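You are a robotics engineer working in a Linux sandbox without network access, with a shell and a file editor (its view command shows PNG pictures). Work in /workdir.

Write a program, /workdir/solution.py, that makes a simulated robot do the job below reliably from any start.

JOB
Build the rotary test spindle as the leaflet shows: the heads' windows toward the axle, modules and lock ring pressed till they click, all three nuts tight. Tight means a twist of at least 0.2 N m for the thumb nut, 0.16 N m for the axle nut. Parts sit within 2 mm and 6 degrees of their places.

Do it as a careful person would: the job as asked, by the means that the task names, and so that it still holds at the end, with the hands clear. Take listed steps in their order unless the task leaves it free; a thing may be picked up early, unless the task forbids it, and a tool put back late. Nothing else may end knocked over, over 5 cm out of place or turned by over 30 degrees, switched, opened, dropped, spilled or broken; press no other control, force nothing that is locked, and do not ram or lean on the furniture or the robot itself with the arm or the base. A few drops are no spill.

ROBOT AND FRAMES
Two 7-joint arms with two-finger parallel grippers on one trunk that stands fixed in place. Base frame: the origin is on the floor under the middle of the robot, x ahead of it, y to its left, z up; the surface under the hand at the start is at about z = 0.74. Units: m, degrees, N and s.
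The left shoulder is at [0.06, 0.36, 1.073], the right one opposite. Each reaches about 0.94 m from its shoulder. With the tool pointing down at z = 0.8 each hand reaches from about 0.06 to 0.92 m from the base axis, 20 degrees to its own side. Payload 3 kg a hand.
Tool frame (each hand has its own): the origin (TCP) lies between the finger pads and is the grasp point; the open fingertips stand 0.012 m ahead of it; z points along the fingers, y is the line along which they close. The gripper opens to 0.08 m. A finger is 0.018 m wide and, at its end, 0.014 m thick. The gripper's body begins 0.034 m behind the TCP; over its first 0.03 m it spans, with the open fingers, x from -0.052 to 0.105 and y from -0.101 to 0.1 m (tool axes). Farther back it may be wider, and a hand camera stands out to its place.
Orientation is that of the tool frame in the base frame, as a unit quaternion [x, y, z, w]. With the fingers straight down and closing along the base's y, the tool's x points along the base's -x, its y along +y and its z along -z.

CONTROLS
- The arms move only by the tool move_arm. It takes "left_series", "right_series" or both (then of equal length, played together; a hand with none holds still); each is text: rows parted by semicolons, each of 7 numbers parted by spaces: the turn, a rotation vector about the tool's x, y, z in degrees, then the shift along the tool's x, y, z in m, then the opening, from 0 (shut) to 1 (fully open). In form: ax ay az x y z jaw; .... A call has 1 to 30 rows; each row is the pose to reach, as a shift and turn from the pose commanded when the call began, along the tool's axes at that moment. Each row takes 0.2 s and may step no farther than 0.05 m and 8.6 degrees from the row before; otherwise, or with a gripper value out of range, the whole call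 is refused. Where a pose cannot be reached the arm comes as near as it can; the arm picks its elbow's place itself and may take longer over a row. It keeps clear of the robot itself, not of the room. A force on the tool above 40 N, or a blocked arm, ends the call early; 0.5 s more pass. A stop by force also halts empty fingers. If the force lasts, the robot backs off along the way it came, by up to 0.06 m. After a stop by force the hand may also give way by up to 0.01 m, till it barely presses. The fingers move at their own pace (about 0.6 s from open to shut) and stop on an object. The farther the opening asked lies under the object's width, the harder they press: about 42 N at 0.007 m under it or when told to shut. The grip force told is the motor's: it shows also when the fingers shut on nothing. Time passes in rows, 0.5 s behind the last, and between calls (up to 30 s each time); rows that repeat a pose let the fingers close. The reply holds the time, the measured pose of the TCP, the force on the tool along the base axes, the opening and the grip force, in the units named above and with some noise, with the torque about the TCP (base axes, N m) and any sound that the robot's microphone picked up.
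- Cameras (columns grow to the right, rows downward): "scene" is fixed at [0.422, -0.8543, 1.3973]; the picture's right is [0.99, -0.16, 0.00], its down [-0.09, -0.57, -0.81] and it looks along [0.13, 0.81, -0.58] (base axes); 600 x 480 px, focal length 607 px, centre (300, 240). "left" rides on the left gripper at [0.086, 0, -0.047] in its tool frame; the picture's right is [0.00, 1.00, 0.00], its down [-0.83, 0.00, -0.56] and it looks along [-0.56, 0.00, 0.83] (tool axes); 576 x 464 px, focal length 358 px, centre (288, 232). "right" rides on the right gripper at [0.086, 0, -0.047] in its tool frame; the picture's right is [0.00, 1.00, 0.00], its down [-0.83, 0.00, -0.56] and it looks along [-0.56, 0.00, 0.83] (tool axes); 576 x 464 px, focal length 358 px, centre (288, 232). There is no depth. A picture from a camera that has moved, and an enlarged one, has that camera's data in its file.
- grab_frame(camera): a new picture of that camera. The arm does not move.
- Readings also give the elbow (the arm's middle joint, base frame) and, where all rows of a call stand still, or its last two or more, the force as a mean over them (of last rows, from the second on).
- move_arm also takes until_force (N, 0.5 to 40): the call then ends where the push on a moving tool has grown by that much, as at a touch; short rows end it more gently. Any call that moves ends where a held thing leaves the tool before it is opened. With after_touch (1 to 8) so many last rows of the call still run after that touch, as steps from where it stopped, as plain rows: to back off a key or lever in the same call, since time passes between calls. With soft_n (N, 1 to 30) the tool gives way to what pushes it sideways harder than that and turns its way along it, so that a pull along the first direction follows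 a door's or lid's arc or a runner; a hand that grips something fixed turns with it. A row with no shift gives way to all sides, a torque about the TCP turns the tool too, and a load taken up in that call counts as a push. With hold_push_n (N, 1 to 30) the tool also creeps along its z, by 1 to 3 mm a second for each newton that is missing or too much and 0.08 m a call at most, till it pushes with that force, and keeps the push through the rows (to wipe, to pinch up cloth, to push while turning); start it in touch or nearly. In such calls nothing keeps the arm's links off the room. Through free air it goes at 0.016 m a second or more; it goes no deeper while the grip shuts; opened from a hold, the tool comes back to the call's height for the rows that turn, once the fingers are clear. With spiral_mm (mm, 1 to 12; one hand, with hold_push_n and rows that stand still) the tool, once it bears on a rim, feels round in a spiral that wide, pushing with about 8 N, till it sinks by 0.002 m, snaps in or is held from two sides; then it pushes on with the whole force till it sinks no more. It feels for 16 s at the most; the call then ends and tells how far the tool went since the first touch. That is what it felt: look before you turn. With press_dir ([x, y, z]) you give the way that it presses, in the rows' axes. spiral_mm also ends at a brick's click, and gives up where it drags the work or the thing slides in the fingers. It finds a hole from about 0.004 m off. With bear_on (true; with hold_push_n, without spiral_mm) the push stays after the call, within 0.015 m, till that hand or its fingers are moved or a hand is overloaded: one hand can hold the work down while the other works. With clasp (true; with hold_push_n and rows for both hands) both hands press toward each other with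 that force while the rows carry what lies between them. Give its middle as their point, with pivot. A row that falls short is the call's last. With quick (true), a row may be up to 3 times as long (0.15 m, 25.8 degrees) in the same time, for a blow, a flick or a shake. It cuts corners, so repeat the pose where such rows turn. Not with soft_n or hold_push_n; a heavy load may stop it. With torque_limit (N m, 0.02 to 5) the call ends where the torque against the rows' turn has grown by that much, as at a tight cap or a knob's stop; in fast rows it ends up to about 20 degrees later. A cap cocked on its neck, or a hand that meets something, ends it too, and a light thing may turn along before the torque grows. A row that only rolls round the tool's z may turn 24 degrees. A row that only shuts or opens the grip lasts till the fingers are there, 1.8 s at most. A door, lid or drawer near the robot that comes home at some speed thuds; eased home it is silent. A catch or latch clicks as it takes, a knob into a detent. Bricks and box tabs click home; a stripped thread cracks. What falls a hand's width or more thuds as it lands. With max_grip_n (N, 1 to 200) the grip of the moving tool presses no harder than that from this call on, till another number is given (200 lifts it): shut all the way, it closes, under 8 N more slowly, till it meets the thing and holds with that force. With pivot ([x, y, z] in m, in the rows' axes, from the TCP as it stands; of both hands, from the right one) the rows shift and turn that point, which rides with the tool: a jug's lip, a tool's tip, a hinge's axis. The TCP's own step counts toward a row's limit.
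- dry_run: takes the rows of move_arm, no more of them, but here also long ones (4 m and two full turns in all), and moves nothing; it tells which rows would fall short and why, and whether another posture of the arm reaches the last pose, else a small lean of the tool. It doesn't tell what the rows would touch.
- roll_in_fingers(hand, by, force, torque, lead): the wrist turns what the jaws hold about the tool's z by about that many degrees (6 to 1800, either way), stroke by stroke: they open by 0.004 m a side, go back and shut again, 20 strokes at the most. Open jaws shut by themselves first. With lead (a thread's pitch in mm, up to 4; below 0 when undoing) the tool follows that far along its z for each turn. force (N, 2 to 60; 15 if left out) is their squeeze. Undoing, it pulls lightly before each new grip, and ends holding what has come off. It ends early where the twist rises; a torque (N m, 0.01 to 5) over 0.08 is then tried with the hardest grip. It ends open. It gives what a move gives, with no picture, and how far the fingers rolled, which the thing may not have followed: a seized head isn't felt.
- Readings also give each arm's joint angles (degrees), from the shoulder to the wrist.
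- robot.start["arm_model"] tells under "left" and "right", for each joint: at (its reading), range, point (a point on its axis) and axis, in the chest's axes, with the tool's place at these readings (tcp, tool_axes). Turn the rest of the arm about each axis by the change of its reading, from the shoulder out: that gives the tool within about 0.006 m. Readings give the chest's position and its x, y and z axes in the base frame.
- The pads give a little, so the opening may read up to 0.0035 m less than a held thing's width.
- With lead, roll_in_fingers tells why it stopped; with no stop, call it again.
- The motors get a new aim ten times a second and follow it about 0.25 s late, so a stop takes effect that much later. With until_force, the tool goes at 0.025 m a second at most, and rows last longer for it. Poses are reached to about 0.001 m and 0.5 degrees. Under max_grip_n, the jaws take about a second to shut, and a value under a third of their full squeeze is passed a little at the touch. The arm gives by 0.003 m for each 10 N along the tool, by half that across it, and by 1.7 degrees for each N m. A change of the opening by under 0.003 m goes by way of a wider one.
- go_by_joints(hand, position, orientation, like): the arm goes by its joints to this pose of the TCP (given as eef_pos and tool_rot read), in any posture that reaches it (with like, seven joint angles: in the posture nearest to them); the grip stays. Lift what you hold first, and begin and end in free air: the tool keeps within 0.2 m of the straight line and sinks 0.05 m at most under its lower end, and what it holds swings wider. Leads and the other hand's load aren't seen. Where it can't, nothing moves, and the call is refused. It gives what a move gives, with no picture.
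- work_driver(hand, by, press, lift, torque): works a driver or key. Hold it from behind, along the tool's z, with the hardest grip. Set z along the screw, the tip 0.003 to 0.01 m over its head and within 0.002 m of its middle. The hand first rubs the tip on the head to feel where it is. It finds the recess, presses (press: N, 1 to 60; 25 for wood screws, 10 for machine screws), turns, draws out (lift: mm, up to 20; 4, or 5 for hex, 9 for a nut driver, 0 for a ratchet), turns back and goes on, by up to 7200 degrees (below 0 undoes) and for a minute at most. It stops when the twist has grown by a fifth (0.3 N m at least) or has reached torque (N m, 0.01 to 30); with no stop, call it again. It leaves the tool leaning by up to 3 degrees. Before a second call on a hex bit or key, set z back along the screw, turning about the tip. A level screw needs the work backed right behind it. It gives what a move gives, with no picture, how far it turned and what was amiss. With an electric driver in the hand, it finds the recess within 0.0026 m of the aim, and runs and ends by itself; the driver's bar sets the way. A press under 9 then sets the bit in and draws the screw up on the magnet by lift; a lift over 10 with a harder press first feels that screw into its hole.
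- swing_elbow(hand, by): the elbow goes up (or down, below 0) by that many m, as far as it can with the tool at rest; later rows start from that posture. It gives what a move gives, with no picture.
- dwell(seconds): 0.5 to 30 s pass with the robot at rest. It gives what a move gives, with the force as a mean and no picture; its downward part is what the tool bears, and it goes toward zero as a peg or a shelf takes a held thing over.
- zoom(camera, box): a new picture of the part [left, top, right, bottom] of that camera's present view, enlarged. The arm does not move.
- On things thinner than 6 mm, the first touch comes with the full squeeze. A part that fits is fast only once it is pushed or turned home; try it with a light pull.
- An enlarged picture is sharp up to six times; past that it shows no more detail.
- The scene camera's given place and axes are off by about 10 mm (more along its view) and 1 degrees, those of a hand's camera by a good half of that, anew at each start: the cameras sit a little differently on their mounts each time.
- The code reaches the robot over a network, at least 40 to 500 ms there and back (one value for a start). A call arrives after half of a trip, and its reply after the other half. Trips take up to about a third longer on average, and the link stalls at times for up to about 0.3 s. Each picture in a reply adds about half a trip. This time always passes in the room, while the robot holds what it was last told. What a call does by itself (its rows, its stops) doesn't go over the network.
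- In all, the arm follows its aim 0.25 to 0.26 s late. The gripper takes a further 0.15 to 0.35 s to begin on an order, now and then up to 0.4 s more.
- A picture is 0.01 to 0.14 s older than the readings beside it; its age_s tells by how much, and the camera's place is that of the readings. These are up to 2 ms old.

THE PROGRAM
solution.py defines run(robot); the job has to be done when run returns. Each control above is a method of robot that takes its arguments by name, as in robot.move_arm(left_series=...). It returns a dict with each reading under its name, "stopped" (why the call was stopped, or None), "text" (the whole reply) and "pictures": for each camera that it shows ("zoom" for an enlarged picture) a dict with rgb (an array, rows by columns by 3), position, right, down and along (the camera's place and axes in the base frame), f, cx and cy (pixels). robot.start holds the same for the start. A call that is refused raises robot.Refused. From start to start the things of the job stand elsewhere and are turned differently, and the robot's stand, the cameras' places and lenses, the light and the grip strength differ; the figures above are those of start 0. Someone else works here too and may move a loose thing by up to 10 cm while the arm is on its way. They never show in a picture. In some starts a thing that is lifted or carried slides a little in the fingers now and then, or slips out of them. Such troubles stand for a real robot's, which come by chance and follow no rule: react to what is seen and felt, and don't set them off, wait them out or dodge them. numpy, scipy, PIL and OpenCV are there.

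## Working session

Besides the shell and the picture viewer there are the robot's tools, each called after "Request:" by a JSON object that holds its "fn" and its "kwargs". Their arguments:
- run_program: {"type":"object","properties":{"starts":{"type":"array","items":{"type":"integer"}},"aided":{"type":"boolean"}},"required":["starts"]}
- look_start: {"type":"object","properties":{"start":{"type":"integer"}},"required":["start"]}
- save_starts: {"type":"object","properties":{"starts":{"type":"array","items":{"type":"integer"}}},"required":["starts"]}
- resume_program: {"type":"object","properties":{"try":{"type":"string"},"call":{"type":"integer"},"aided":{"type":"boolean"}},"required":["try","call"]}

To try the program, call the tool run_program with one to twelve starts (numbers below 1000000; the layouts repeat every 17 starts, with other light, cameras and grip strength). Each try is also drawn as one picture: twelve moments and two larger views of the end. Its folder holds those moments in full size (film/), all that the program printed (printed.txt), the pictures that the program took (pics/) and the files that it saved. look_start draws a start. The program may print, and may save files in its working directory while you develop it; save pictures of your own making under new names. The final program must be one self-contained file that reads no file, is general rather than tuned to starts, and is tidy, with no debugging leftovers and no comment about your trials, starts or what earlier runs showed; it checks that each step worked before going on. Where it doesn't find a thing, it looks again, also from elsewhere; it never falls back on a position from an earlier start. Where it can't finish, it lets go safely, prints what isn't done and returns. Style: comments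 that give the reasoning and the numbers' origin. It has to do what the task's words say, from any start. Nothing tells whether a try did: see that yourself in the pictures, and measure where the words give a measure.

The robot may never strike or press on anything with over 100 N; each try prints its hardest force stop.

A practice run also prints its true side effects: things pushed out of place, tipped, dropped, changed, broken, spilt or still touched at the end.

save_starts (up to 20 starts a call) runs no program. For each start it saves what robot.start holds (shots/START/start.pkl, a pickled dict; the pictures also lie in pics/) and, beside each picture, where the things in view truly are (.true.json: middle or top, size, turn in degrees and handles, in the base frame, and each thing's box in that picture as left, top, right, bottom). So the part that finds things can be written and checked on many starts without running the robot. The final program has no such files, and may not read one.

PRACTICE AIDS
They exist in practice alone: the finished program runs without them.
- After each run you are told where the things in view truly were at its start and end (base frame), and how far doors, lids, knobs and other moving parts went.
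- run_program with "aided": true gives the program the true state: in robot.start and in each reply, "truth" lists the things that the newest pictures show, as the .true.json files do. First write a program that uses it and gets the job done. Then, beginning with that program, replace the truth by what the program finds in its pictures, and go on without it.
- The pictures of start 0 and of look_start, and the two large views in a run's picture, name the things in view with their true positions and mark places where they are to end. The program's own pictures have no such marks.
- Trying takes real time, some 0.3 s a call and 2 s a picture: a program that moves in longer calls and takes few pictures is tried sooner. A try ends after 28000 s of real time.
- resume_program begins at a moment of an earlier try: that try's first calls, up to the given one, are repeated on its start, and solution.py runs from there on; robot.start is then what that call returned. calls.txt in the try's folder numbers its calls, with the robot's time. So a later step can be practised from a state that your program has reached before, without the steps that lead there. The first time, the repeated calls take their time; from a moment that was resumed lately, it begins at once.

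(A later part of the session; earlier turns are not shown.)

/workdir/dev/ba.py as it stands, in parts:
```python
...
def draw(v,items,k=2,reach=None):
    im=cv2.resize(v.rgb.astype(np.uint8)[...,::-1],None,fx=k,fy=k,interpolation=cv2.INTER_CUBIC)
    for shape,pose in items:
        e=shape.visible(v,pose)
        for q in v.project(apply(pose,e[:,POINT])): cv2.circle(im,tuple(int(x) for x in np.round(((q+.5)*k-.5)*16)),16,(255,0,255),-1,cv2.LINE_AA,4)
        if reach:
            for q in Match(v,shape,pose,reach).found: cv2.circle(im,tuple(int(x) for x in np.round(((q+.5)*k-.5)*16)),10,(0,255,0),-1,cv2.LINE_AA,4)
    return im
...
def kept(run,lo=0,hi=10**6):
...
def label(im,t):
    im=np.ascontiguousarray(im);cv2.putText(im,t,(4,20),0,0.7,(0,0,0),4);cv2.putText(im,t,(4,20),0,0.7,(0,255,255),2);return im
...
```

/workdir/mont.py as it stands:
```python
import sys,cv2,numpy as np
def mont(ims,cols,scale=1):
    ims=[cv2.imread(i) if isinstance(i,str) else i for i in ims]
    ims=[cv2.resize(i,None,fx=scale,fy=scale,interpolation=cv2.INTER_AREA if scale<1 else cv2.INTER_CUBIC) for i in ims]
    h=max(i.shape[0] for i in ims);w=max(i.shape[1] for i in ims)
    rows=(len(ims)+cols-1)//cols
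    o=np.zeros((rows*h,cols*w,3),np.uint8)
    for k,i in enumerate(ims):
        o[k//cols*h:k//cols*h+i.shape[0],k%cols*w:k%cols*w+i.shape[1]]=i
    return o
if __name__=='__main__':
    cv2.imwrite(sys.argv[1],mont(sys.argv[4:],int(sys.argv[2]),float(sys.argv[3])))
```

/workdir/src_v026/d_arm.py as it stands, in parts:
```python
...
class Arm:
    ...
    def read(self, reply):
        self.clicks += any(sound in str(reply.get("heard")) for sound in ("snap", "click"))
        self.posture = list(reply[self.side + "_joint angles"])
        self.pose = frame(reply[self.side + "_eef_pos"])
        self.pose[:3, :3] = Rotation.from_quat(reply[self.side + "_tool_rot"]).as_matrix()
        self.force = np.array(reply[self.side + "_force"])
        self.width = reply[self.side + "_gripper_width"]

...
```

```bash
cd /workdir; cat dev/t26.py; cat dev/p10.py; cat dev/ba.py; grep -n "" runs/026_start31/log.txt | sed -n '1,5p'; awk '$1>=580 && $1<=640' runs/026_start31/log.txt | cut -c1-200 | head -60
```

```text
exec(open('/workdir/dev/ba.py').read())
ims=[]
for a in sys.argv[3:]:
    run,ns=a.split(':')
    for n in ns.split(','):
        n,_,back=n.partition('-')
        k=kept('0%s_start%s'%tuple(run.split('_')),int(n)-8,int(n))[-1-int(back or 0)];ims.append(label(draw(k[2],[],1),f'{run} {k[0]}'))
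cv2.imwrite('/workdir/v/a.jpg',mont(ims,int(sys.argv[1]),float(sys.argv[2])))

_DROPS=[];_RNG=[]
def _chance(self,p):
    if not _RNG: _RNG.append(np.random.default_rng(int(self.arm.focal*100+self.arm.pose[0,3]*1e5)))
    hit=_RNG[0].random()<p and len(_DROPS)<7 and self.step not in _DROPS and len(_DROPS)<=STEPS.index(self.step)/2.4+0.5
    if hit: _DROPS.append(self.step)
    return hit
_insert,_stroke,_press=Handling.insert,Handling.stroke,Handling.press
def _ins(self,home):
    if _chance(self,0.36):
        arm=self.arm;r=_RNG[0];arm.move(shifted(arm.aim.pose,(*r.normal(0,0.0007,2),r.choice([0.001,0.012,0.025]))))
        arm.set_fingers(arm.width+0.008);arm.move(shifted(arm.aim.pose,UP*0.02));arm.set_fingers(0)
        raise Trouble('DROP')
    _insert(self,home)
def _str(self,*a):
    r=_stroke(self,*a)
    if _chance(self,0.25 if r else 0.05): raise Trouble('MIDSCREW')
    return r
def _prs(self,home):
    _press(self,home)
    if _chance(self,0.15 if self.step.clicks else 0.03): raise Trouble('PRESSED')
Handling.insert,Handling.stroke,Handling.press=_ins,_str,_prs
_print=print
def print(*a,**k):
    if k or not str(a[0]).startswith('Trying'): _print(*a,**k)
import pickle,sys,glob,json,time
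for f in sorted(glob.glob('/workdir/src/[a-z]_*.py')): exec(open(f).read())
QUIET=False
def note(*a):
    if not QUIET: print('#',*a)
def keep(*a): pass
from scipy.optimize import least_squares
sys.path.insert(0,'/workdir')
from mont import mont
np.set_printoptions(precision=3,suppress=True,linewidth=170)
def rect(v,F,x0,x1,y0,y1,res):
    X,Y=np.meshgrid(np.arange(x0,x1,res),np.arange(y0,y1,res),indexing='ij')
    q=v.project(apply(F,np.stack([X,Y,0*X],-1)*MM)).astype(np.float32)
    return np.clip(cv2.remap(v.rgb,q[...,0],q[...,1],cv2.INTER_CUBIC),0,255).astype(np.uint8)[...,::-1].copy()
def draw(v,items,k=2,reach=None):
    im=cv2.resize(v.rgb.astype(np.uint8)[...,::-1],None,fx=k,fy=k,interpolation=cv2.INTER_CUBIC)
    for shape,pose in items:
        e=shape.visible(v,pose)
        for q in v.project(apply(pose,e[:,POINT])): cv2.circle(im,tuple(int(x) for x in np.round(((q+.5)*k-.5)*16)),16,(255,0,255),-1,cv2.LINE_AA,4)
        if reach:
            for q in Match(v,shape,pose,reach).found: cv2.circle(im,tuple(int(x) for x in np.round(((q+.5)*k-.5)*16)),10,(0,255,0),-1,cv2.LINE_AA,4)
    return im
def grid(im,x0,y0,res,step=5):
    im=im.copy();h,w=im.shape[:2]
    for x in np.arange(np.ceil(x0/step)*step,x0+h*res,step):
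        r=int(round((x-x0)/res));cv2.putText(im,'%g'%x,(2,r+4),0,0.4,(0,255,255))
        for y in np.arange(np.ceil(y0/step)*step,y0+w*res,step):
            c=int(round((y-y0)/res));cv2.drawMarker(im,(c,r),(0,255,255),0,4)
    for y in np.arange(np.ceil(y0/step)*step,y0+w*res,step): cv2.putText(im,'%g'%y,(int((y-y0)/res)-8,10),0,0.4,(0,255,255))
    return im
def mnt(d,t):
    m=CAMERA@frame(turn=t);m[:3,3]+=np.array(d)*MM;return m
M1={'right':mnt([0.891,4.294,3.789],[-0.419,0.133,0.083]),'left':mnt([5.086,1.953,-2.412],[-0.168,-0.557,-0.533])}
K={k.name:k for k in KINDS}
def raws(run):
    with open(f'/workdir/runs/{run}/kept.pkl','rb') as f:
        while f.peek(1): yield from pickle.load(f)
def kept(run,lo=0,hi=10**6):
    o=[]
    for n,tag,d,name,pose in raws(run):
        if not lo<=n<=hi: continue
        v=View.__new__(View);v.__dict__.update(d);v.rgb=v.rgb.astype(np.float32);v.smooth=cv2.GaussianBlur(v.rgb,(0,0),0.7);h=[]
        for pd,q in d['hiding']:
            p=Prism.__new__(Prism);p.__dict__=pd;h.append((p,q))
        v.hiding=h;v.explained=np.zeros(v.rgb.shape[:2],np.uint8);o.append((n,tag,v,K.get(name),pose))
    return o
def label(im,t):
    im=np.ascontiguousarray(im);cv2.putText(im,t,(4,20),0,0.7,(0,0,0),4);cv2.putText(im,t,(4,20),0,0.7,(0,255,255),2);return im
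def state(run,n=None):
    import io
    cp=pickle.load(open(f'/workdir/runs/{run}/cp.pkl','rb'))
    class U(pickle.Unpickler):
        def persistent_load(s,i): return None if i=='robot' else STEPS[int(i[1:])] if i[0]=='S' else globals()[i[1:]] if i[0]=='C' else K[i[1:]]
    d=U(io.BytesIO(cp[max(k for k in cp if n is None or k<=n)])).load();b=d['place'].bench
    if isinstance(b.built,list): b.built=dict(zip(STEPS,b.built))
    return d
Prism.sheet=False
def unraw(e):
    d=e[2];v=View.__new__(View);v.__dict__.update(d);v.rgb=v.rgb.astype(np.float32);v.smooth=cv2.GaussianBlur(v.rgb,(0,0),0.7);h=[]
    for pd,q in d['hiding']:
        p=Prism.__new__(Prism);p.__dict__=pd;h.append((p,q))
    v.hiding=h;v.explained=np.zeros(v.rgb.shape[:2],np.uint8);return v
class Pics:
    """a run's own pictures, with the cameras calibrated offline"""
    def __init__(s,run):
        import os
        s.files={int(os.path.basename(f).split('_')[0]):f for f in glob.glob(f'/workdir/runs/{run}/pics/*.png') if '/000_' not in f}
        s.mount={};s.first=[]
        for side in('left','right'):
            ns=[n for n in sorted(s.files) if side in s.files[n]][:9];s.mount[side]=CAMERA
            vs=[s.view(n) for n in ns];far,near=vs[:5],vs[5:]
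            m,p=calibrate(near,Workplace.find_plate(far,.756),CAMERA,(24,16,10,6,4))
            s.mount[side],s.plate=calibrate(near+far,at_height(p,.756),m,(16,10,6,4,3,2,2),rise=FIXED);s.first+=far
    def view(s,n,side=None):
        f=s.files[n];j=json.load(open(f[:-3]+'json'));j['rgb']=cv2.imread(f)[...,::-1]
        side=side or f.split('_')[-1][:-4]
        v=View(j,told_camera(j)@inverse(CAMERA),s.mount[side]);v.hiding=[(p,v.tool) for p in finger_prisms(.08)];return v
NOTHING=None
1:1 move_arm right=12:0 12 0 190.8 -255.9 38.3 1 -> t=3.0 p=[398.8,-459.7,1030.3] yaw=0.3 z=[-11.6,0.1] F=[0.2,0.6,0.2] T=[0.02,0.0,0.02] w=80.0 g=0.1 q=[-3,-25,-12,148,-8,68,-9]  
2:2 move_arm left=11:0 12 0 84.9 239.8 -45.6 1 -> t=5.8 p=[398.4,460.3,1030.4] yaw=-0.2 z=[-12.0,-0.1] F=[0.4,1.3,0.0] T=[-0.01,0.0,0.0] w=79.9 g=0.1 q=[-2,-25,-12,148,-8,69,-9]  
3:3 grab_frame camera=left ->   
4:4 move_arm left=10:-0.03964 -0.02525 -0.05884 -254.2 -19.91 -54.26 1 -> t=8.5 p=[659.2,440.5,1029.0] yaw=-0.2 z=[-12.0,-0.1] F=[0.2,0.3,0.3] T=[-0.01,0.01,-0.02] w=79.9 g=0.0 q=[1,19,-9,97,2,76,-9]  
5:5 grab_frame camera=left ->   
580 move_arm right=18:0.01758 -0.007755 0.002636 0.228 0.072 35.84 0 until_force=3.0 -> t=1107.8 p=[608.1,-70.8,817.9] yaw=70.7 z=[-0.0,0.3] F=[-0.4,0.2,0.5] T=[0.01,-0.02,0.01] w=14.9 g=23.2 q=[10,35
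581 move_arm right=14:0 0 0 0.016 0.247 0 0 hold_push_n=4.0 press_dir=[0.005, -0.001, 1.0] -> t=1111.2 p=[608.2,-70.6,806.5] yaw=70.7 z=[-0.0,0.3] F=[-1.1,-0.5,-0.2] T=[-0.02,-0.03,-0.01] w=14.8 g=23.
582 move_arm right=5:0 -0 0 0.047 -0.005 8.77 0 until_force=3.0 -> t=1112.6 p=[608.1,-70.8,802.8] yaw=70.7 z=[-0.0,0.3] F=[0.1,0.8,0.2] T=[-0.02,0.0,-0.03] w=14.8 g=23.0 q=[11,37,17,111,-18,35,-32] ST
583 move_arm right=14:0 0 0 0.126 0.131 -0.001 0 hold_push_n=4.0 press_dir=[0.005, -0.001, 1.0] -> t=1116.0 p=[608.3,-70.8,800.5] yaw=70.7 z=[0.1,0.3] F=[-2.5,-0.5,5.2] T=[0.01,0.03,0.01] w=14.9 g=22.
584 move_arm right=6:0 0 0 0 0 0 0 hold_push_n=6 press_dir=[0.005, -0.001, 1.0] -> t=1117.8 p=[608.3,-70.7,800.5] yaw=70.6 z=[0.1,0.3] F=[-3.4,-1.2,6.8] T=[-0.04,0.0,-0.03] w=14.8 g=23.5 q=[11,37,17,1
585 move_arm right=3:0 0 0 0 0 0 0 -> t=1119.0 p=[608.3,-70.7,800.4] yaw=70.6 z=[0.1,0.3] F=[-2.1,-1.8,5.6] T=[-0.04,-0.01,-0.03] w=14.8 g=23.1 q=[11,37,17,110,-18,35,-31]  
586 move_arm right=1:0 0 0 0.35 0.208 -1.682 0 -> t=1119.8 p=[608.1,-70.9,800.4] yaw=70.7 z=[0.1,0.3] F=[0.3,1.6,2.5] T=[0.05,-0.03,0.02] w=14.8 g=22.4 q=[11,37,17,111,-18,35,-31]  
587 move_arm right=1:0 0 0 0 0 0 0.325 -> t=1121.0 p=[607.5,-71.4,799.0] yaw=70.7 z=[0.1,0.3] F=[1.0,-0.9,-0.9] T=[0.01,-0.01,0.0] w=26.1 g=0.0 q=[11,37,17,111,-18,34,-31]  
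588 move_arm right=4:0 -0 0 -0.268 0.028 -50 0.325 -> t=1122.4 p=[608.6,-71.5,850.2] yaw=70.7 z=[0.1,0.3] F=[-0.1,-0.2,-0.6] T=[0.01,0.04,0.02] w=26.1 g=0.0 q=[9,31,19,112,-15,39,-33]  
589 grab_frame camera=right ->   
590 move_arm right=11:0.2231 0.2449 70.53 240.2 -245 28.44 0.7 -> t=1125.8 p=[760.1,-379.0,819.2] yaw=-0.1 z=[0.1,0.1] F=[0.1,0.8,0.4] T=[0.0,-0.03,-0.02] w=56.1 g=0.0 q=[-2,45,1,90,-1,45,-1]  
591 grab_frame camera=right ->   
592 move_arm right=5:0.0113 0.003918 -0.00114 0.36 0.022 49.76 0.45 -> t=1127.7 p=[757.6,-378.5,769.0] yaw=0.0 z=[0.1,0.1] F=[0.1,-0.7,-1.1] T=[0.05,-0.01,0.01] w=36.1 g=0.0 q=[-2,50,1,89,-1,41,-1]  
593 zoom camera=right box=[194.461, 254.764, 386.661, 409.592] ->   
594 move_arm right=8:0.0185 -0.00055 -0.007237 0.084 -0.176 15.9 0.45 until_force=4 -> t=1130.1 p=[759.0,-380.5,754.4] yaw=0.0 z=[0.1,0.1] F=[0.5,0.1,-0.4] T=[-0.02,0.01,0.03] w=36.1 g=0.0 q=[-2,52,1,
595 move_arm right=1:-0.00888 0.01539 -0.001276 0.099 0.15 0.314 0.45 until_force=4 -> t=1130.9 p=[759.0,-380.4,754.4] yaw=0.0 z=[0.1,0.1] F=[1.1,-0.2,-0.1] T=[-0.01,0.0,0.01] w=36.1 g=0.0 q=[-2,52,1,
596 move_arm right=1:-0.005084 0.01335 -0.000135 0.097 0.125 0.208 0.45 until_force=4 -> t=1131.7 p=[759.2,-380.8,753.3] yaw=0.0 z=[0.1,0.1] F=[0.2,1.0,0.2] T=[-0.03,-0.01,0.03] w=36.1 g=0.0 q=[-2,52,
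597 move_arm right=1:0 0 0 0 0 0 0 -> t=1132.9 p=[759.3,-380.6,753.4] yaw=0.0 z=[0.1,0.1] F=[0.6,-0.3,-0.2] T=[-0.04,-0.04,0.0] w=25.0 g=22.8 q=[-2,52,1,88,-1,40,-1]  
598 zoom camera=right box=[207.285, 302.029, 389.896, 449.132] ->   
599 move_arm right=4:-0 -0 -0 -0.002 -0 -10 0 until_force=5 -> t=1134.5 p=[759.5,-379.9,763.6] yaw=0.0 z=[0.1,0.1] F=[-0.3,0.3,-0.4] T=[0.0,0.01,0.01] w=25.0 g=23.0 q=[-2,51,1,88,-1,41,-1]  
600 move_arm right=17:-0.156 0.01779 -70.53 149.3 310.7 -100.8 0 -> t=1138.5 p=[608.0,-68.2,864.5] yaw=70.4 z=[-0.0,-0.2] F=[-0.1,-0.1,-0.6] T=[-0.03,-0.01,-0.01] w=25.0 g=23.3 q=[10,30,19,111,-14,41,
601 zoom camera=right box=[191.616, 293.929, 393.524, 456.577] ->   
602 grab_frame camera=right ->   
603 move_arm right=7:-0.007274 -0.01153 -0.01563 0.307 -0.16 31.93 0 until_force=3.0 -> t=1140.9 p=[608.7,-68.3,832.2] yaw=70.4 z=[-0.0,-0.2] F=[0.1,1.2,-0.6] T=[0.02,0.0,-0.02] w=25.0 g=23.3 q=[11,34
604 move_arm right=2:0 -0 -0 0.392 -1.258 -12 0 -> t=1141.9 p=[610.9,-69.8,844.9] yaw=70.3 z=[0.0,0.0] F=[-0.9,-0.4,1.0] T=[0.01,-0.05,-0.02] w=25.0 g=23.2 q=[10,32,18,111,-15,39,-33]  
605 move_arm right=1:0 0 0 0 0 0 0.4125 -> t=1143.1 p=[610.6,-68.9,844.9] yaw=70.8 z=[0.0,0.0] F=[-0.9,0.6,0.0] T=[-0.01,-0.02,0.02] w=33.4 g=0.1 q=[10,32,18,111,-15,40,-33]  
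606 move_arm right=3:-0 -0 0 -0.023 0.038 -20 0.4125 -> t=1144.3 p=[610.9,-70.3,864.8] yaw=70.8 z=[0.0,0.0] F=[-0.5,-0.2,0.5] T=[-0.02,0.0,-0.03] w=33.4 g=0.1 q=[10,30,19,111,-14,41,-34]  
607 move_arm right=1:0 0 0 0 0 0 0 -> t=1145.7 p=[611.0,-70.3,864.9] yaw=70.8 z=[0.0,0.0] F=[-0.7,1.1,-0.1] T=[-0.03,-0.01,0.01] w=0.1 g=17.8 q=[10,30,19,111,-14,41,-34]  
608 move_arm right=3:0 0 0 0 0 0 0 -> t=1146.9 p=[611.0,-70.3,864.8] yaw=70.8 z=[0.0,0.0] F=[-0.2,-0.1,0.0] T=[0.01,0.01,-0.01] w=0.1 g=17.7 q=[10,30,19,111,-14,41,-34]  
609 move_arm right=1:0 0 0 0.024 0.023 0 0 -> t=1147.7 p=[611.0,-70.3,864.8] yaw=70.8 z=[0.0,0.0] F=[-0.3,0.0,1.2] T=[0.04,0.03,0.0] w=0.1 g=17.6 q=[10,30,19,111,-14,41,-34]  
610 move_arm right=1:0 0 0 0 0 0 0.07625 -> t=1149.1 p=[611.0,-70.3,864.8] yaw=70.8 z=[0.0,0.0] F=[0.0,1.0,0.1] T=[0.02,0.0,0.02] w=5.9 g=0.1 q=[10,30,19,111,-14,41,-34]  
611 move_arm right=1:-0 -0 -0 -0 0.001 -0.325 0.07625 -> t=1149.9 p=[611.0,-70.3,864.8] yaw=70.8 z=[0.0,0.0] F=[1.5,0.5,0.2] T=[0.02,-0.01,-0.04] w=5.9 g=0.2 q=[10,30,19,111,-14,41,-34]  
612 move_arm right=11:5.935 8.947 -67.11 3.191 -3.426 -54.35 1 -> t=1152.7 p=[612.5,-74.4,919.1] yaw=138.1 z=[7.3,-6.7] F=[0.4,0.2,-0.5] T=[-0.01,0.04,-0.03] w=79.7 g=0.1 q=[3,25,27,112,-29,46,-89]  
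613 zoom camera=right box=[109.828, 85.614, 468.975, 374.927] ->   
614 move_arm right=16:-19.1 -0.003811 108.3 -7.39 5.239 -1.303 1 -> t=1156.7 p=[603.8,-73.0,919.5] yaw=27.8 z=[-8.6,-4.6] F=[0.2,0.5,1.1] T=[0.01,0.03,0.02] w=79.7 g=0.0 q=[15,27,14,103,-7,61,5]  
615 zoom camera=right box=[111.32, 82.939, 470.793, 372.514] ->   
616 move_arm right=15:-17.36 6.1e-05 98.47 -6.415 5.531 -1.084 1 -> t=1160.4 p=[607.0,-66.2,918.9] yaw=-72.3 z=[-3.2,9.6] F=[-0.4,-0.6,-0.9] T=[0.01,-0.01,-0.02] w=79.7 g=0.0 q=[24,22,3,112,13,45,90] 
617 zoom camera=right box=[109.941, 82.482, 470.638, 373.044] ->   
618 move_arm right=22:14.21 -2.167 -162.2 -12.17 1.279 36.63 0.7 -> t=1166.5 p=[609.4,-70.7,881.5] yaw=91.0 z=[0.1,0.2] F=[0.0,0.2,-1.2] T=[0.01,0.02,0.0] w=55.7 g=0.1 q=[5,29,24,111,-16,43,-53]  
619 grab_frame camera=right ->   
620 move_arm right=3:0 0 0 0 0 0 0.7 -> t=1167.9 p=[609.2,-70.2,881.7] yaw=90.6 z=[0.1,0.2] F=[1.4,0.4,-0.1] T=[0.01,-0.03,0.03] w=55.7 g=0.0 q=[5,29,24,111,-16,43,-52]  
621 move_arm right=1:0 0 0 -0.058 -0.211 0.03 0.7 -> t=1168.7 p=[609.2,-70.1,880.6] yaw=90.6 z=[0.1,0.2] F=[-0.8,-0.3,-0.4] T=[-0.02,-0.02,0.05] w=55.7 g=0.0 q=[5,29,24,111,-16,43,-52]  
622 move_arm right=1:0 -0 -0 0 0 0.376 0.7 -> t=1169.5 p=[610.1,-69.9,880.6] yaw=90.6 z=[-0.0,0.2] F=[0.2,0.2,-0.5] T=[-0.01,0.0,-0.02] w=55.7 g=0.1 q=[5,29,24,111,-16,43,-52]  
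623 move_arm right=8:4.114 9.444 -47.14 3.982 -2.454 -38.54 1 -> t=1171.7 p=[612.6,-74.2,919.9] yaw=137.9 z=[7.5,-6.8] F=[0.1,-0.2,-1.0] T=[-0.01,0.01,-0.01] w=79.4 g=0.1 q=[3,25,28,112,-30,46,-89]  
624 zoom camera=right box=[111.51, 86.545, 469.001, 374.524] ->   
625 move_arm right=16:-19.11 -0.003307 108.3 -7.399 5.249 -1.266 1 -> t=1175.7 p=[602.5,-72.6,919.3] yaw=27.7 z=[-8.7,-4.6] F=[-0.2,0.3,0.0] T=[-0.04,0.02,-0.02] w=79.4 g=0.0 q=[15,27,15,103,-8,61,5] 
626 zoom camera=right box=[109.988, 85.171, 468.957, 374.341] ->   
627 move_arm right=15:-17.36 0.007208 98.47 -6.476 5.469 -1.133 1 -> t=1179.6 p=[606.0,-63.9,919.3] yaw=-72.2 z=[-3.1,9.6] F=[0.6,-1.0,-0.9] T=[0.01,0.01,0.0] w=79.4 g=0.1 q=[23,22,4,112,12,44,90]  
628 zoom camera=right box=[110.738, 87.034, 469.026, 375.655] ->   
629 move_arm right=13:13.76 1.729 -70.8 -288.8 -317.6 -163.5 1 -> t=1183.5 p=[400.8,-459.9,1029.0] yaw=-0.0 z=[-12.1,0.3] F=[-1.0,-0.1,-0.3] T=[0.0,-0.02,0.04] w=79.4 g=0.1 q=[2,-25,-16,148,-10,68,-8]
630 move_arm left=1:-0.102 -0.174 -0.126 -0.195 0.1 -0.042 1 -> t=1184.3 p=[399.9,460.1,1030.0] yaw=-0.1 z=[-12.1,0.0] F=[0.1,0.7,-0.8] T=[0.0,0.02,0.04] w=79.9 g=0.0 q=[3,-26,-17,148,-10,69,-7]  
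631 grab_frame camera=left ->   
632 move_arm left=8:0.005993 -0.0871 -0.05704 -254.3 -19.79 -54.46 1 -> t=1186.7 p=[660.6,440.2,1029.1] yaw=-0.1 z=[-11.7,0.1] F=[0.7,0.4,0.5] T=[-0.01,0.01,-0.01] w=79.9 g=0.0 q=[6,20,-15,97,3,76,-10
633 grab_frame camera=left ->   
634 move_arm left=9:0.04202 0.03369 -0.02391 -0.122 -299.9 -0.133 1 -> t=1189.3 p=[660.9,140.7,1030.7] yaw=-0.1 z=[-11.6,0.1] F=[-0.2,-0.6,-0.8] T=[0.03,0.02,0.01] w=79.9 g=0.1 q=[22,25,-4,88,5,78,17]
635 grab_frame camera=left ->   
636 move_arm left=8:0.01467 0.07591 0.00471 254.4 9.964 53.99 1 -> t=1191.7 p=[399.9,149.1,1029.6] yaw=-0.1 z=[-11.6,0.1] F=[0.1,0.2,-0.1] T=[0.02,0.0,-0.01] w=79.9 g=0.1 q=[30,-17,0,142,6,66,26]  
637 grab_frame camera=left ->   
638 move_arm left=7:0.03005 0.05506 -0.0135 -132.9 -129.9 -48.8 1 -> t=1193.8 p=[539.2,20.8,1049.6] yaw=-0.1 z=[-11.7,0.1] F=[-0.1,0.2,0.5] T=[0.05,0.0,0.02] w=79.9 g=0.0 q=[31,14,3,102,6,74,31]  
639 grab_frame camera=left ->   
```

```bash
cd /workdir; cat src/b_fit.py
```

```text
# ------------------------------------------------------------------------- pictures

# The hand camera in the tool frame as the data sheet gives it; the true mount is measured in each run.
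CAMERA = frame((0.086, 0, -0.047), (0, -34.24, 0)) @ flat((0, 0, 0), 90)


def told_camera(picture):
    pose = frame(picture["position"])
    axes = np.column_stack([picture["right"], picture["down"], picture["along"]])
    pose[:3, :3] = Rotation.from_matrix(axes).as_matrix()
    return pose


class View:
    """A hand camera's picture, with the pose of the tool that carried the camera."""

    def __init__(self, picture, tool, mount):
        self.rgb = np.asarray(picture["rgb"], np.float32)
        self.smooth = cv2.GaussianBlur(self.rgb, (0, 0), 0.7)
        self.f = float(picture["f"])
        # The given centre counts from the picture's corner, array indices from a pixel's middle.
        self.centre = np.array([picture["cx"], picture["cy"]]) - 0.5
        self.size = np.array(self.rgb.shape[1::-1])
        self.tool, self.camera = tool, tool @ mount
        self.hiding = []
        self.explained = np.zeros(self.rgb.shape[:2], np.uint8)

    def mounted(self, mount):
        self.camera = self.tool @ mount
        return self

    def behind(self, solids):
        """The same view, knowing that these solids are in the way too."""
        view = copy.copy(self)
        view.hiding = self.hiding + solids
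        return view

    def hidden(self, points, grown=0.0):
        """Which of these points lie behind something that is known to be in the way."""
        hidden = np.zeros(len(points), bool)
        for prism, pose in self.hiding:
            back = inverse(pose)
            hidden |= prism.hides(apply(back, points), apply(back, self.camera[:3, 3]), grown)
        return hidden

    def unhidden(self, points):
        return points[~self.hidden(points)]

    def explain(self, solids):
        """Marks the pixels that show these known solids, so that a search passes them over."""
        for prism, pose in solids:
            seen = apply(inverse(self.camera) @ pose, prism.corners)
            if seen[:, 2].min() > 0.02 and not prism.sheet:
                hull = cv2.convexHull(np.rint(self.pixels(seen)).astype(np.int32))
                cv2.fillConvexPoly(self.explained, hull, 1)
                cv2.polylines(self.explained, [hull], True, 1, 5)

    def changes(self, earlier, z):
        """A mask of what an earlier picture from the same place did not show, and one of its explained pixels."""
        grid = np.moveaxis(np.indices(self.rgb.shape[:2])[::-1], 0, -1)
        pixels = earlier.project(self.on_plane(grid, z)).astype(np.float32)
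        old = earlier.colours(pixels)
        old *= np.median(self.smooth / (old + 1), axis=(0, 1))      # the exposure may differ
        near = np.ones((7, 7), np.uint8)                            # so may the place, by a few pixels
        excess = np.maximum(self.smooth - 1.1 * cv2.dilate(old, near), 0.9 * cv2.erode(old, near) - self.smooth)
        return excess.max(axis=2) > 8, cv2.remap(earlier.explained, pixels, None, cv2.INTER_NEAREST) > 0

    def pixels(self, seen):
        """Pixels of points in the camera's own frame."""
        return seen[..., :2] / np.maximum(seen[..., 2:], 1e-3) * self.f + self.centre

    def project(self, points):
        return self.pixels(apply(inverse(self.camera), points))

    def on_plane(self, pixels, z):
        """Where the rays through these pixels meet the level plane at z."""
        slopes = (np.asarray(pixels, float) - self.centre) / self.f
        rays = slopes @ self.camera[:3, :2].T + self.camera[:3, 2]
        return self.camera[:3, 3] + rays * (z - self.camera[2, 3]) / np.minimum(rays[..., 2:], -1e-3)

    def shows(self, pixels, border=2.0):
        return np.all((pixels > border) & (pixels < self.size - 1 - border), axis=-1)

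    def colours(self, pixels):
        """Colours at a grid (rows by columns by 2) of pixel places."""
        return cv2.remap(self.smooth, pixels.astype(np.float32), None, cv2.INTER_LINEAR,
                         borderMode=cv2.BORDER_REPLICATE)


# ------------------------------------------------------------------------- shapes

def circle(diameter, x=0.0, y=0.0, corners=60):
    """Outlines are in mm and run counter-clockwise."""
    angles = np.arange(corners) * 2 * np.pi / corners
    return np.column_stack([x + diameter / 2 * np.cos(angles), y + diameter / 2 * np.sin(angles)])


def rectangle(long, wide, x=0.0, y=0.0):
    return np.array([[1, 1], [-1, 1], [-1, -1], [1, -1]]) * [long / 2, wide / 2] + [x, y]


def side_normals(outline):
    sides = unit(np.roll(outline, -1, axis=0) - outline)
    return np.column_stack([sides[:, 1], -sides[:, 0]])


def widened(outline, by):
    after = side_normals(outline)
    before = np.roll(after, 1, axis=0)
    return outline + by * (before + after) / (1 + np.sum(before * after, axis=1))[:, None]


def along_outline(outline):
    """Sample points and outward normals: a circle's own corners, or 14 on each straight side."""
    normals = side_normals(outline)
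    if len(outline) > 8:
        return outline, unit(normals + np.roll(normals, 1, axis=0))
    shares = np.linspace(0.1, 0.9, 14)[None, :, None]
    points = outline[:, None] + shares * (np.roll(outline, -1, axis=0) - outline)[:, None]
    return points.reshape(-1, 2), np.repeat(normals, shares.size, axis=0)


def with_z(points, z):
    return np.column_stack([points, np.broadcast_to(z, len(points))]).astype(float)


class Prism:
    """A convex outline drawn out from one height to another (mm), perhaps with a hole through it."""

    def __init__(self, outline, low, high, hole=None):
        self.outline = outline[::max(1, len(outline) // 20)] * MM
        self.low, self.high = low * MM, high * MM
        self.sheet = high - low < 1.8       # the disc's blade, which is a background to other things
        self.sides = self.half_planes(self.outline)
        self.hole = None if hole is None else self.half_planes(hole * MM)
        self.corners = np.concatenate([with_z(self.outline, z) for z in (self.low, self.high)])
        self.middle = self.corners.mean(axis=0)
        self.radius = length(self.corners - self.middle).max()

    @staticmethod
    def half_planes(outline):
        normals = side_normals(outline)
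        return normals, np.sum(normals * outline, axis=1)

    def hides(self, points, eye, grown):
        """Which sight lines from points to the eye (all in the prism's frame) pass through it."""
        normals, offsets = self.sides
        normals = np.vstack([with_z(normals, 0), UP, -UP])
        offsets = np.r_[offsets, self.high, -self.low] + grown
        rays = eye - points
        rate = rays @ normals.T
        rate[np.abs(rate) < 1e-12] = 1e-12
        crossing = (offsets - points @ normals.T) / rate
        enter = np.maximum(np.where(rate < 0, crossing, 0).max(axis=1), 0)
        leave = np.minimum(np.where(rate > 0, crossing, 1).min(axis=1), 1)
        hidden = enter < leave
        if self.hole is not None:
            normals, offsets = self.hole
            ends = [(points + share[:, None] * rays)[:, :2] @ normals.T < offsets - grown
                    for share in (enter, leave)]
            hidden &= ~np.all(ends, axis=(0, 2))
        return hidden

    def distance(self, points):
        """How far points are outside the farthest face; negative inside."""
        normals, offsets = self.sides
        beside = (points[:, :2] @ normals.T - offsets).max(axis=1)
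        return np.maximum(beside, np.maximum(points[:, 2] - self.high, self.low - points[:, 2]))


def clearance(points, solids, enough=0.02):
    """The least distance from the points to the solids (pairs of prism and pose), up to `enough`."""
    low, high = points.min(axis=0), points.max(axis=0)
    for prism, pose in solids:
        middle = apply(pose, prism.middle)
        if length(np.clip(middle, low, high) - middle) < prism.radius + enough:
            enough = min(enough, prism.distance(apply(inverse(pose), points)).min())
    return enough


# How the colour changes on crossing an edge outward, as weights on red, green and blue.
ANY = (0, 0, 0)
DARK_INSIDE = (0.58, 0.58, 0.58)
LIGHT_INSIDE = (-0.58, -0.58, -0.58)

# An edge sample is a row of six vectors. Its second face is zero where the edge shows whenever
# the first face does; otherwise it is used only as an outline, with just one face toward the eye.
POINT, TANGENT, OUTWARD, FACE, SECOND_FACE, CHANGE = range(6)


def edge_samples(points, tangent, outward, face, second_face, change):
    columns = (points * MM, tangent, outward, face, second_face, change)
    return np.stack([np.broadcast_to(column, points.shape) for column in columns], axis=1).astype(float)


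def marking(outline, z, change, face=UP):
    """The border of a patch on a level face."""
    points, normals = along_outline(outline)
    outward = with_z(normals, 0)
    return edge_samples(with_z(points, z), np.cross(UP, outward), outward, face, 0, change)


def rim(outline, z, change, face=UP, hole=False):
    """Where a level face meets an upright wall, used where it stands against the background."""
    points, normals = along_outline(outline)
    wall = with_z(-normals if hole else normals, 0)
    return edge_samples(with_z(points, z), np.cross(UP, wall), wall + face, face, wall, change)


def uprights(outline, low, high, change, count=6):
    """The upright lines of a wall, of which those at its left and right end show."""
    after = np.repeat(with_z(side_normals(outline), 0), count, axis=0)
    before = np.roll(after, count, axis=0)
    heights = np.tile(low + (high - low) * np.linspace(0.15, 0.85, count), len(outline))
    points = with_z(np.repeat(outline, count, axis=0), heights)
    return edge_samples(points, UP, before + after, before, after, change)


def silhouette(outline, low, high, change, hole=None, bevel=0.0):
    """All that may outline a prism. Of a bevelled rim the middle of the bevel is taken."""
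    edges = [uprights(outline, low, high, change)]
    for z, face in ((high - bevel / 2, UP), (low + bevel / 2, -UP)):
        edges.append(rim(widened(outline, -bevel / 2), z, change, face))
        if hole is not None:
            edges.append(rim(widened(hole, bevel / 2), z, change, face, hole=True))
    return np.concatenate(edges)


def moved(edges, pose):
    edges = edges.copy()
    edges[:, :CHANGE] = edges[:, :CHANGE] @ pose[:3, :3].T
    edges[:, POINT] += pose[:3, 3]
    return edges


class Shape:
    """What a thing shows (edges) and what it fills (prisms)."""

    def __init__(self, edges, prisms):
        self.edges = np.concatenate(edges)
        self.prisms = prisms
        points = self.edges[:, POINT]
        self.middle = (points.min(axis=0) + points.max(axis=0)) / 2
        self.radius = length(points - self.middle).max()

    def solids(self, pose):
        return [(prism, pose) for prism in self.prisms]

    def visible(self, view, pose, clipped=True):
        """The edge samples that face the camera, lie in the picture and are not hidden."""
        eye = apply(inverse(pose), view.camera[:3, 3])
        sight = unit(eye - self.edges[:, POINT])
        first, second = (np.sum(sight * self.edges[:, k], axis=1) for k in (FACE, SECOND_FACE))
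        # Seen from under 15 degrees, markings merge with the outline.
        edges = self.edges[np.where(self.edges[:, SECOND_FACE].any(axis=1), first * second < 0, first > 0.25)]
        if clipped:
            edges = edges[view.shows(view.project(apply(pose, edges[:, POINT])), 4)]
        # Own prisms are shrunk, since the edges lie on them; others are grown to keep off their edges.
        # An outline with more of the same thing behind it doesn't show either.
        for prism in self.prisms:
            outline = edges[:, SECOND_FACE].any(axis=1, keepdims=True) & (not prism.sheet)
            edges = edges[~prism.hides(edges[:, POINT] + outline * (edges[:, POINT] - eye), eye, -0.6 * MM)]
        return edges[~view.hidden(apply(pose, edges[:, POINT]), 0.8 * MM)] if len(edges) else edges


# ------------------------------------------------------------------------- fitting shapes to pictures

GRAIN = 3.0     # grey levels a pixel; a weaker edge may be the camera's grain


class Match:
    """The picture's strongest fitting edge within `reach` pixels across each visible edge sample."""

    STEP = 0.5      # pixels between colour samples

    def __init__(self, view, shape, pose, reach):
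        edges = shape.visible(view, pose)
        self.view, self.expected = view, len(edges)
        self.points, self.normals, self.found = np.zeros((0, 3)), np.zeros((0, 2)), np.zeros((0, 2))
        if not len(edges):
            return
        at, ahead, outside = (view.project(apply(pose, edges[:, POINT] + step))
                              for step in (0, 0.1 * MM * edges[:, TANGENT], 0.1 * MM * edges[:, OUTWARD]))
        tangents = unit(ahead - at)
        normals = tangents[:, ::-1] * [1, -1]
        normals *= np.where(np.sum(normals * (outside - at), axis=1) < 0, -1, 1)[:, None]
        count = int(reach / self.STEP) + 2
        steps = np.arange(-count, count + 1) * self.STEP
        line = at[:, None] + steps[None, :, None] * normals[:, None]
        colours = sum(view.colours(line + aside * tangents[:, None]) for aside in (-1.2, 0, 1.2)) / 3
        slope = (colours[:, 2:] - colours[:, :-2]) / (2 * self.STEP)
        change = edges[:, None, CHANGE]
        strength = np.where(change.any(axis=2), np.sum(slope * change, axis=2), length(slope))
        left, middle, right = strength[:, :-2], strength[:, 1:-1], strength[:, 2:]
        steps = steps[2:-2]
        peaks = np.where((middle >= left) & (middle > right), middle, 0)
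        best = np.arange(len(at)), np.argmax(peaks * np.exp(-(steps / reach) ** 2), axis=1)
        bend = np.minimum(left[best] - 2 * middle[best] + right[best], -1e-6)
        offset = steps[best[1]] + self.STEP * 0.5 * (left[best] - right[best]) / bend
        kept = peaks[best] > GRAIN
        self.points, self.normals = edges[kept, POINT], normals[kept]
        self.found = (at + offset[:, None] * normals)[kept]

    def misses(self, pose, camera=None):
        """Pixels between the found edges and the shape at this pose."""
        camera = self.view.camera if camera is None else camera
        pixels = self.view.pixels(apply(inverse(camera) @ pose, self.points))
        return np.sum((pixels - self.found) * self.normals, axis=1)


def robust_step(misses, start, scale, spread):
    """The small changes (mm, degrees) near `start` that best cancel `misses`, ignoring stray edges.

    `spread` is how large each change is expected to be; it steadies what the picture leaves open.
    """
    now = misses(start)
    slopes = np.column_stack([(misses(start + 0.01 * step) - now) / 0.01 for step in np.eye(len(start))])
    at_zero = now - slopes @ start
    stiffness = np.diag(np.broadcast_to(scale / np.asarray(spread, float), len(start)) ** 2)
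    change = start
    for width in (4 * scale, 2 * scale, scale, scale, scale):
        weighted = slopes.T / (1 + ((at_zero + slopes @ change) / width) ** 2) ** 2
        change = -np.linalg.solve(weighted @ slopes + stiffness, weighted @ at_zero)
    return change


def nudge(change):
    """The small motion for three shifts in mm and three turns in degrees."""
    return frame(np.asarray(change[:3]) * MM, change[3:])


# Expected changes of a thing that lies flat: it shifts and turns on its support, nothing else.
FIXED = 1e-4
SLIDING = (20, 20, FIXED, FIXED, FIXED, 20)


def tally(views, shape, pose, within=0.6 * MM):
    """How many of the shape's edge samples the pictures show, and how many they should."""
    hits = expected = 0
    for view in views:
        tolerance = max(1.0, within * view.f / apart(pose, view.camera))
        match = Match(view, shape, pose, 2 * tolerance)
        hits += np.sum(np.abs(match.misses(pose)) < tolerance)
        expected += match.expected
    return hits, expected


def agreement(views, shape, pose, within=0.6 * MM, doubt=0):
    """The share of the edges that should show and do. A few may fit by chance; `doubt` adds so many that don't."""
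    hits, expected = tally(views, shape, pose, within)
    return hits / max(expected + doubt, 25)


def evidence(views, shape, pose, within=0.6 * MM):
    """For choosing among poses: unlike the share, it favours the pose that explains more of the pictures."""
    hits, expected = tally(views, shape, pose, within)
    return hits - 1.5 * (expected - hits)


def fit(views, shape, pose, reaches=(4, 3, 2), spread=SLIDING, axes=None):
    """The pose near the given one at which the shape lies on the pictures' edges.

    The changes are counted along and about `axes`, by default the base's, through the thing.
    """
    axes = frame(pose[:3, 3]) if axes is None else axes
    fixed = inverse(axes) @ pose
    change = np.zeros(6)
    for reach in reaches:
        matches = [Match(view, shape, pose, reach) for view in views]

        def misses(trial):
            there = axes @ nudge(trial) @ fixed
            return np.concatenate([match.misses(there) for match in matches])

        change = robust_step(misses, change, reach / 3, spread)
        pose = axes @ nudge(change) @ fixed
    return pose


class TopView:
    """A picture laid flat on the level plane through `middle`: rows run along x, columns along y."""

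    def __init__(self, view, middle, radius, cell):
        self.view, self.cell, self.z = view, cell, middle[2]
        count = int(np.ceil(radius / cell))
        self.corner = np.asarray(middle[:2]) - count * cell
        self.points = self.place(np.moveaxis(np.indices((2 * count + 1,) * 2), 0, -1))
        pixels = view.project(self.points)
        self.seen = view.shows(pixels)
        self.seen &= cv2.remap(view.explained, pixels.astype(np.float32), None, cv2.INTER_NEAREST) == 0
        # Where a cell spans several pixels they are averaged first.
        span = cell * view.f / length(middle - view.camera[:3, 3])
        picture = cv2.GaussianBlur(view.rgb, (0, 0), max(0.4 * span, 0.3))
        self.rgb = cv2.remap(picture, pixels.astype(np.float32), None, cv2.INTER_LINEAR,
                             borderMode=cv2.BORDER_REPLICATE)
        self.fields = {}

    def place(self, cells):
        level = self.corner + np.asarray(cells) * self.cell
        return np.concatenate([level, np.full(level.shape[:-1] + (1,), self.z)], axis=-1)

    def cells(self, points):
        """Where points off the plane appear on it."""
        return (self.view.on_plane(self.view.project(points), self.z)[:, :2] - self.corner) / self.cell

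    def directions(self, change):
        """The way that this colour change runs, as complex numbers of size 1 at clear edges.

        For a change of either sign the angle is doubled, which makes opposite ways the same.
        """
        if change not in self.fields:
            shade = cv2.GaussianBlur(self.rgb @ np.float32(change if any(change) else DARK_INSIDE), (0, 0), 0.7)
            along_x, along_y = np.gradient(shade)
            field = (along_x + 1j * along_y) * self.seen
            field /= np.sqrt(np.abs(field) ** 2 + 6.0 ** 2)
            self.fields[change] = field if any(change) else field ** 2
        return self.fields[change]


def sweep(view, shape, poses, radius, cell):
    """Slides each pose (all at about one place) up to `radius` over the plane; gives the best score and pose."""
    middle = apply(poses[0], shape.middle)
    top = TopView(view, middle, radius + 2 * shape.radius, cell)
    steps = int(radius / cell)
    best = (-1.0, poses[0])
    for pose in poses:
        edges = moved(shape.visible(view, pose, clipped=False), pose)
        edges = edges[::max(1, len(edges) // 70)]
        if not len(edges):
            continue
        at, ahead, outside = (top.cells(edges[:, POINT] + step) @ [1, 1j]
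                              for step in (0, 0.1 * MM * edges[:, TANGENT], 0.1 * MM * edges[:, OUTWARD]))
        normals = 1j * np.exp(1j * np.angle(ahead - at))
        normals *= np.where((np.conj(normals) * (outside - at)).real < 0, -1, 1)
        firsts = np.rint(np.column_stack([at.real, at.imag])).astype(int) - steps
        firsts = np.clip(firsts, 0, len(top.rgb) - 2 * steps - 1)
        total = np.zeros((2 * steps + 1,) * 2, np.complex64)
        for (row, column), normal, change in zip(firsts, normals, map(tuple, edges[:, CHANGE])):
            weight = np.complex64(np.conj(normal if any(change) else normal ** 2))
            total += weight * top.directions(change)[row:row + len(total), column:column + len(total)]
        peak = np.unravel_index(np.argmax(total.real), total.shape)
        score = total.real[peak] / max(len(edges), 25)
        if score > best[0]:
            best = (score, shifted(pose, np.r_[(np.array(peak) - steps) * cell, 0]))
    return best
```

```bash
cd /workdir; grep -n "^[0-9]* *#\|#" runs/026_start31/log.txt | awk -F'[: ]' '$2>=610 && $2<=700' | cut -c1-160 | head -30; cat > dev/t40.py <<'E'
exec(open('/workdir/dev/ba.py').read())
# crops round the seat of the close views
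ims=[]
for a in sys.argv[3:]:
    run,ns=a.split(':')
    lo,hi=map(int,ns.split('-'))
    for k in kept('0%s_start%s'%tuple(run.split('_')),lo,hi):
        if k[1]!='close': continue
        im=draw(k[2],[],1);h,w=im.shape[:2]
        ims.append(label(im[h//2-130:h//2+130,w//2-150:w//2+150].copy(),f'{run} {k[0]}'))
cv2.imwrite('/workdir/v/a.jpg',mont(ims,int(sys.argv[1]),float(sys.argv[2])))
E
python3 dev/t40.py 3 1.5 26_31:610-618 26_32:770-782 26_52:383-395 26_28:475-487; grep -a "TROUBLE\|built\|recogn" runs/026_start32/log.txt | sed -n '1,200p' | cut -c1-140 | tail -n +18 | head -30;  grep -a "TROUBLE\|built\|recogn" runs/026_start28/log.txt | cut -c1-140 | head -30
```

```text
   # built [0.57 0.16 0.2 ] 0.24
   # recognised interface module [ 641.61 -187.77  767.29] 107.75 -89.79 0.84
   # TROUBLE the interface module is not where it was
   # built [ 0.78  0.02 -0.09] 0.24
   # recognised interface module [ 641.93 -187.94  767.59] 109.42 92.75 0.84
   # TROUBLE the interface module is not where it was
   # recognised interface module [ 442.05 -209.76  756.1 ] 0.00 -89.33 0.89
   # built [-0.09 -0.05 -0.39] 0.80
   # TROUBLE DROP
   # built [ 0.16 -1.14 22.44] 0.45
   # recognised ball bearing [ 674.28 -216.71  752.98] 93.67 -69.38 0.21
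   # recognised ball bearing [ 595.13 -125.27  801.67] 103.00 -180.00 0.00
   # recognised ball bearing [ 547.16 -215.51  753.1 ] 90.00 84.00 0.00
   # recognised ball bearing [667.79 -24.26 753.1 ] 90.00 -108.00 0.00
   # recognised ball bearing [726.24  43.23 750.23] 96.75 3.00 0.28
   # recognised ball bearing [608.62 300.07 747.12] 101.92 114.98 0.27
   # TROUBLE the ball bearing did not find its guide
   # recognised ball bearing [ 595.8  -185.9   762.98] 99.81 -2.13 0.58
   # recognised ball bearing [ 608.12 -119.27  781.77] 1.52 -77.88 0.94
   # built [ 0.05  0.42 -0.82] 0.99
   # built [-0.33  0.09 -0.08] 0.90
   # built [ 0.08  0.04 -0.67] 0.95
   # TROUBLE DROP
   # built [-0.62  0.09 28.33] 0.26
   # recognised spindle hub [ 632.23 -137.66  795.45] 123.39 0.59 0.35
   # recognised spindle hub [ 606.34 -108.01  813.6 ] 45.98 -80.33 0.79
   # TROUBLE the spindle hub is not where it was
   # built [0.75 0.08 0.96] 0.26
   # recognised spindle hub [703.58  48.64 760.27] 118.58 -2.20 0.29
   # recognised spindle hub [ 621.17 -145.19  813.13] 93.48 -47.52 0.33
   # built [-0.23  0.14 -0.03] 0.99
   # TROUBLE the head bracket is not where it was
   # recognised head bracket [918.72 168.86 746.9 ] 0.00 121.45 0.84
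   # TROUBLE stopped in row 8 (right hand): the held thing left the tool; the commanded pose is now the measured one
   # recognised head bracket [415.14  69.27 746.9 ] 0.00 111.59 0.92
   # built [-0.19  0.18  0.15] 1.00
   # TROUBLE MIDSCREW
   # built [-0.01  0.07 -0.23] 0.97
   # built [ 0.24 -0.25  0.87] 1.00
   # TROUBLE stopped in row 18 (left hand): the held thing left the tool; the commanded pose is now the measured one
   # recognised thumb nut [654.85 -78.48 766.67] 47.32 90.73 0.98
   # TROUBLE MIDSCREW
   # built [-0.02  0.09  1.02] 0.91
   # built [-0.08  0.04  0.  ] 0.97
   # built [ 0.11 -0.36 -1.59] 0.72
   # built [-0.02  0.56 -1.23] 0.90
   # TROUBLE DROP
   # built [1.07 0.36 1.6 ] 0.75
   # TROUBLE DROP
   # built [-0.89  0.83  7.28] 0.89
   # built [-0.82 -0.08  0.89] 0.66
   # built [-0.04 -0.07 -0.24] 0.96
   # built [-0.2   0.19 -0.38] 0.95
   # built [-0.06  0.06  0.59] 0.94
   # built [-0.16  0.18 -0.33] 0.95
   # TROUBLE DROP
   # built [-0.12  0.24 -0.62] 0.87
   # built [-0.06 -0.31 -0.26] 0.79
   # TROUBLE DROP
   # built [ 0.24 -0.83  0.8 ] 0.92
```

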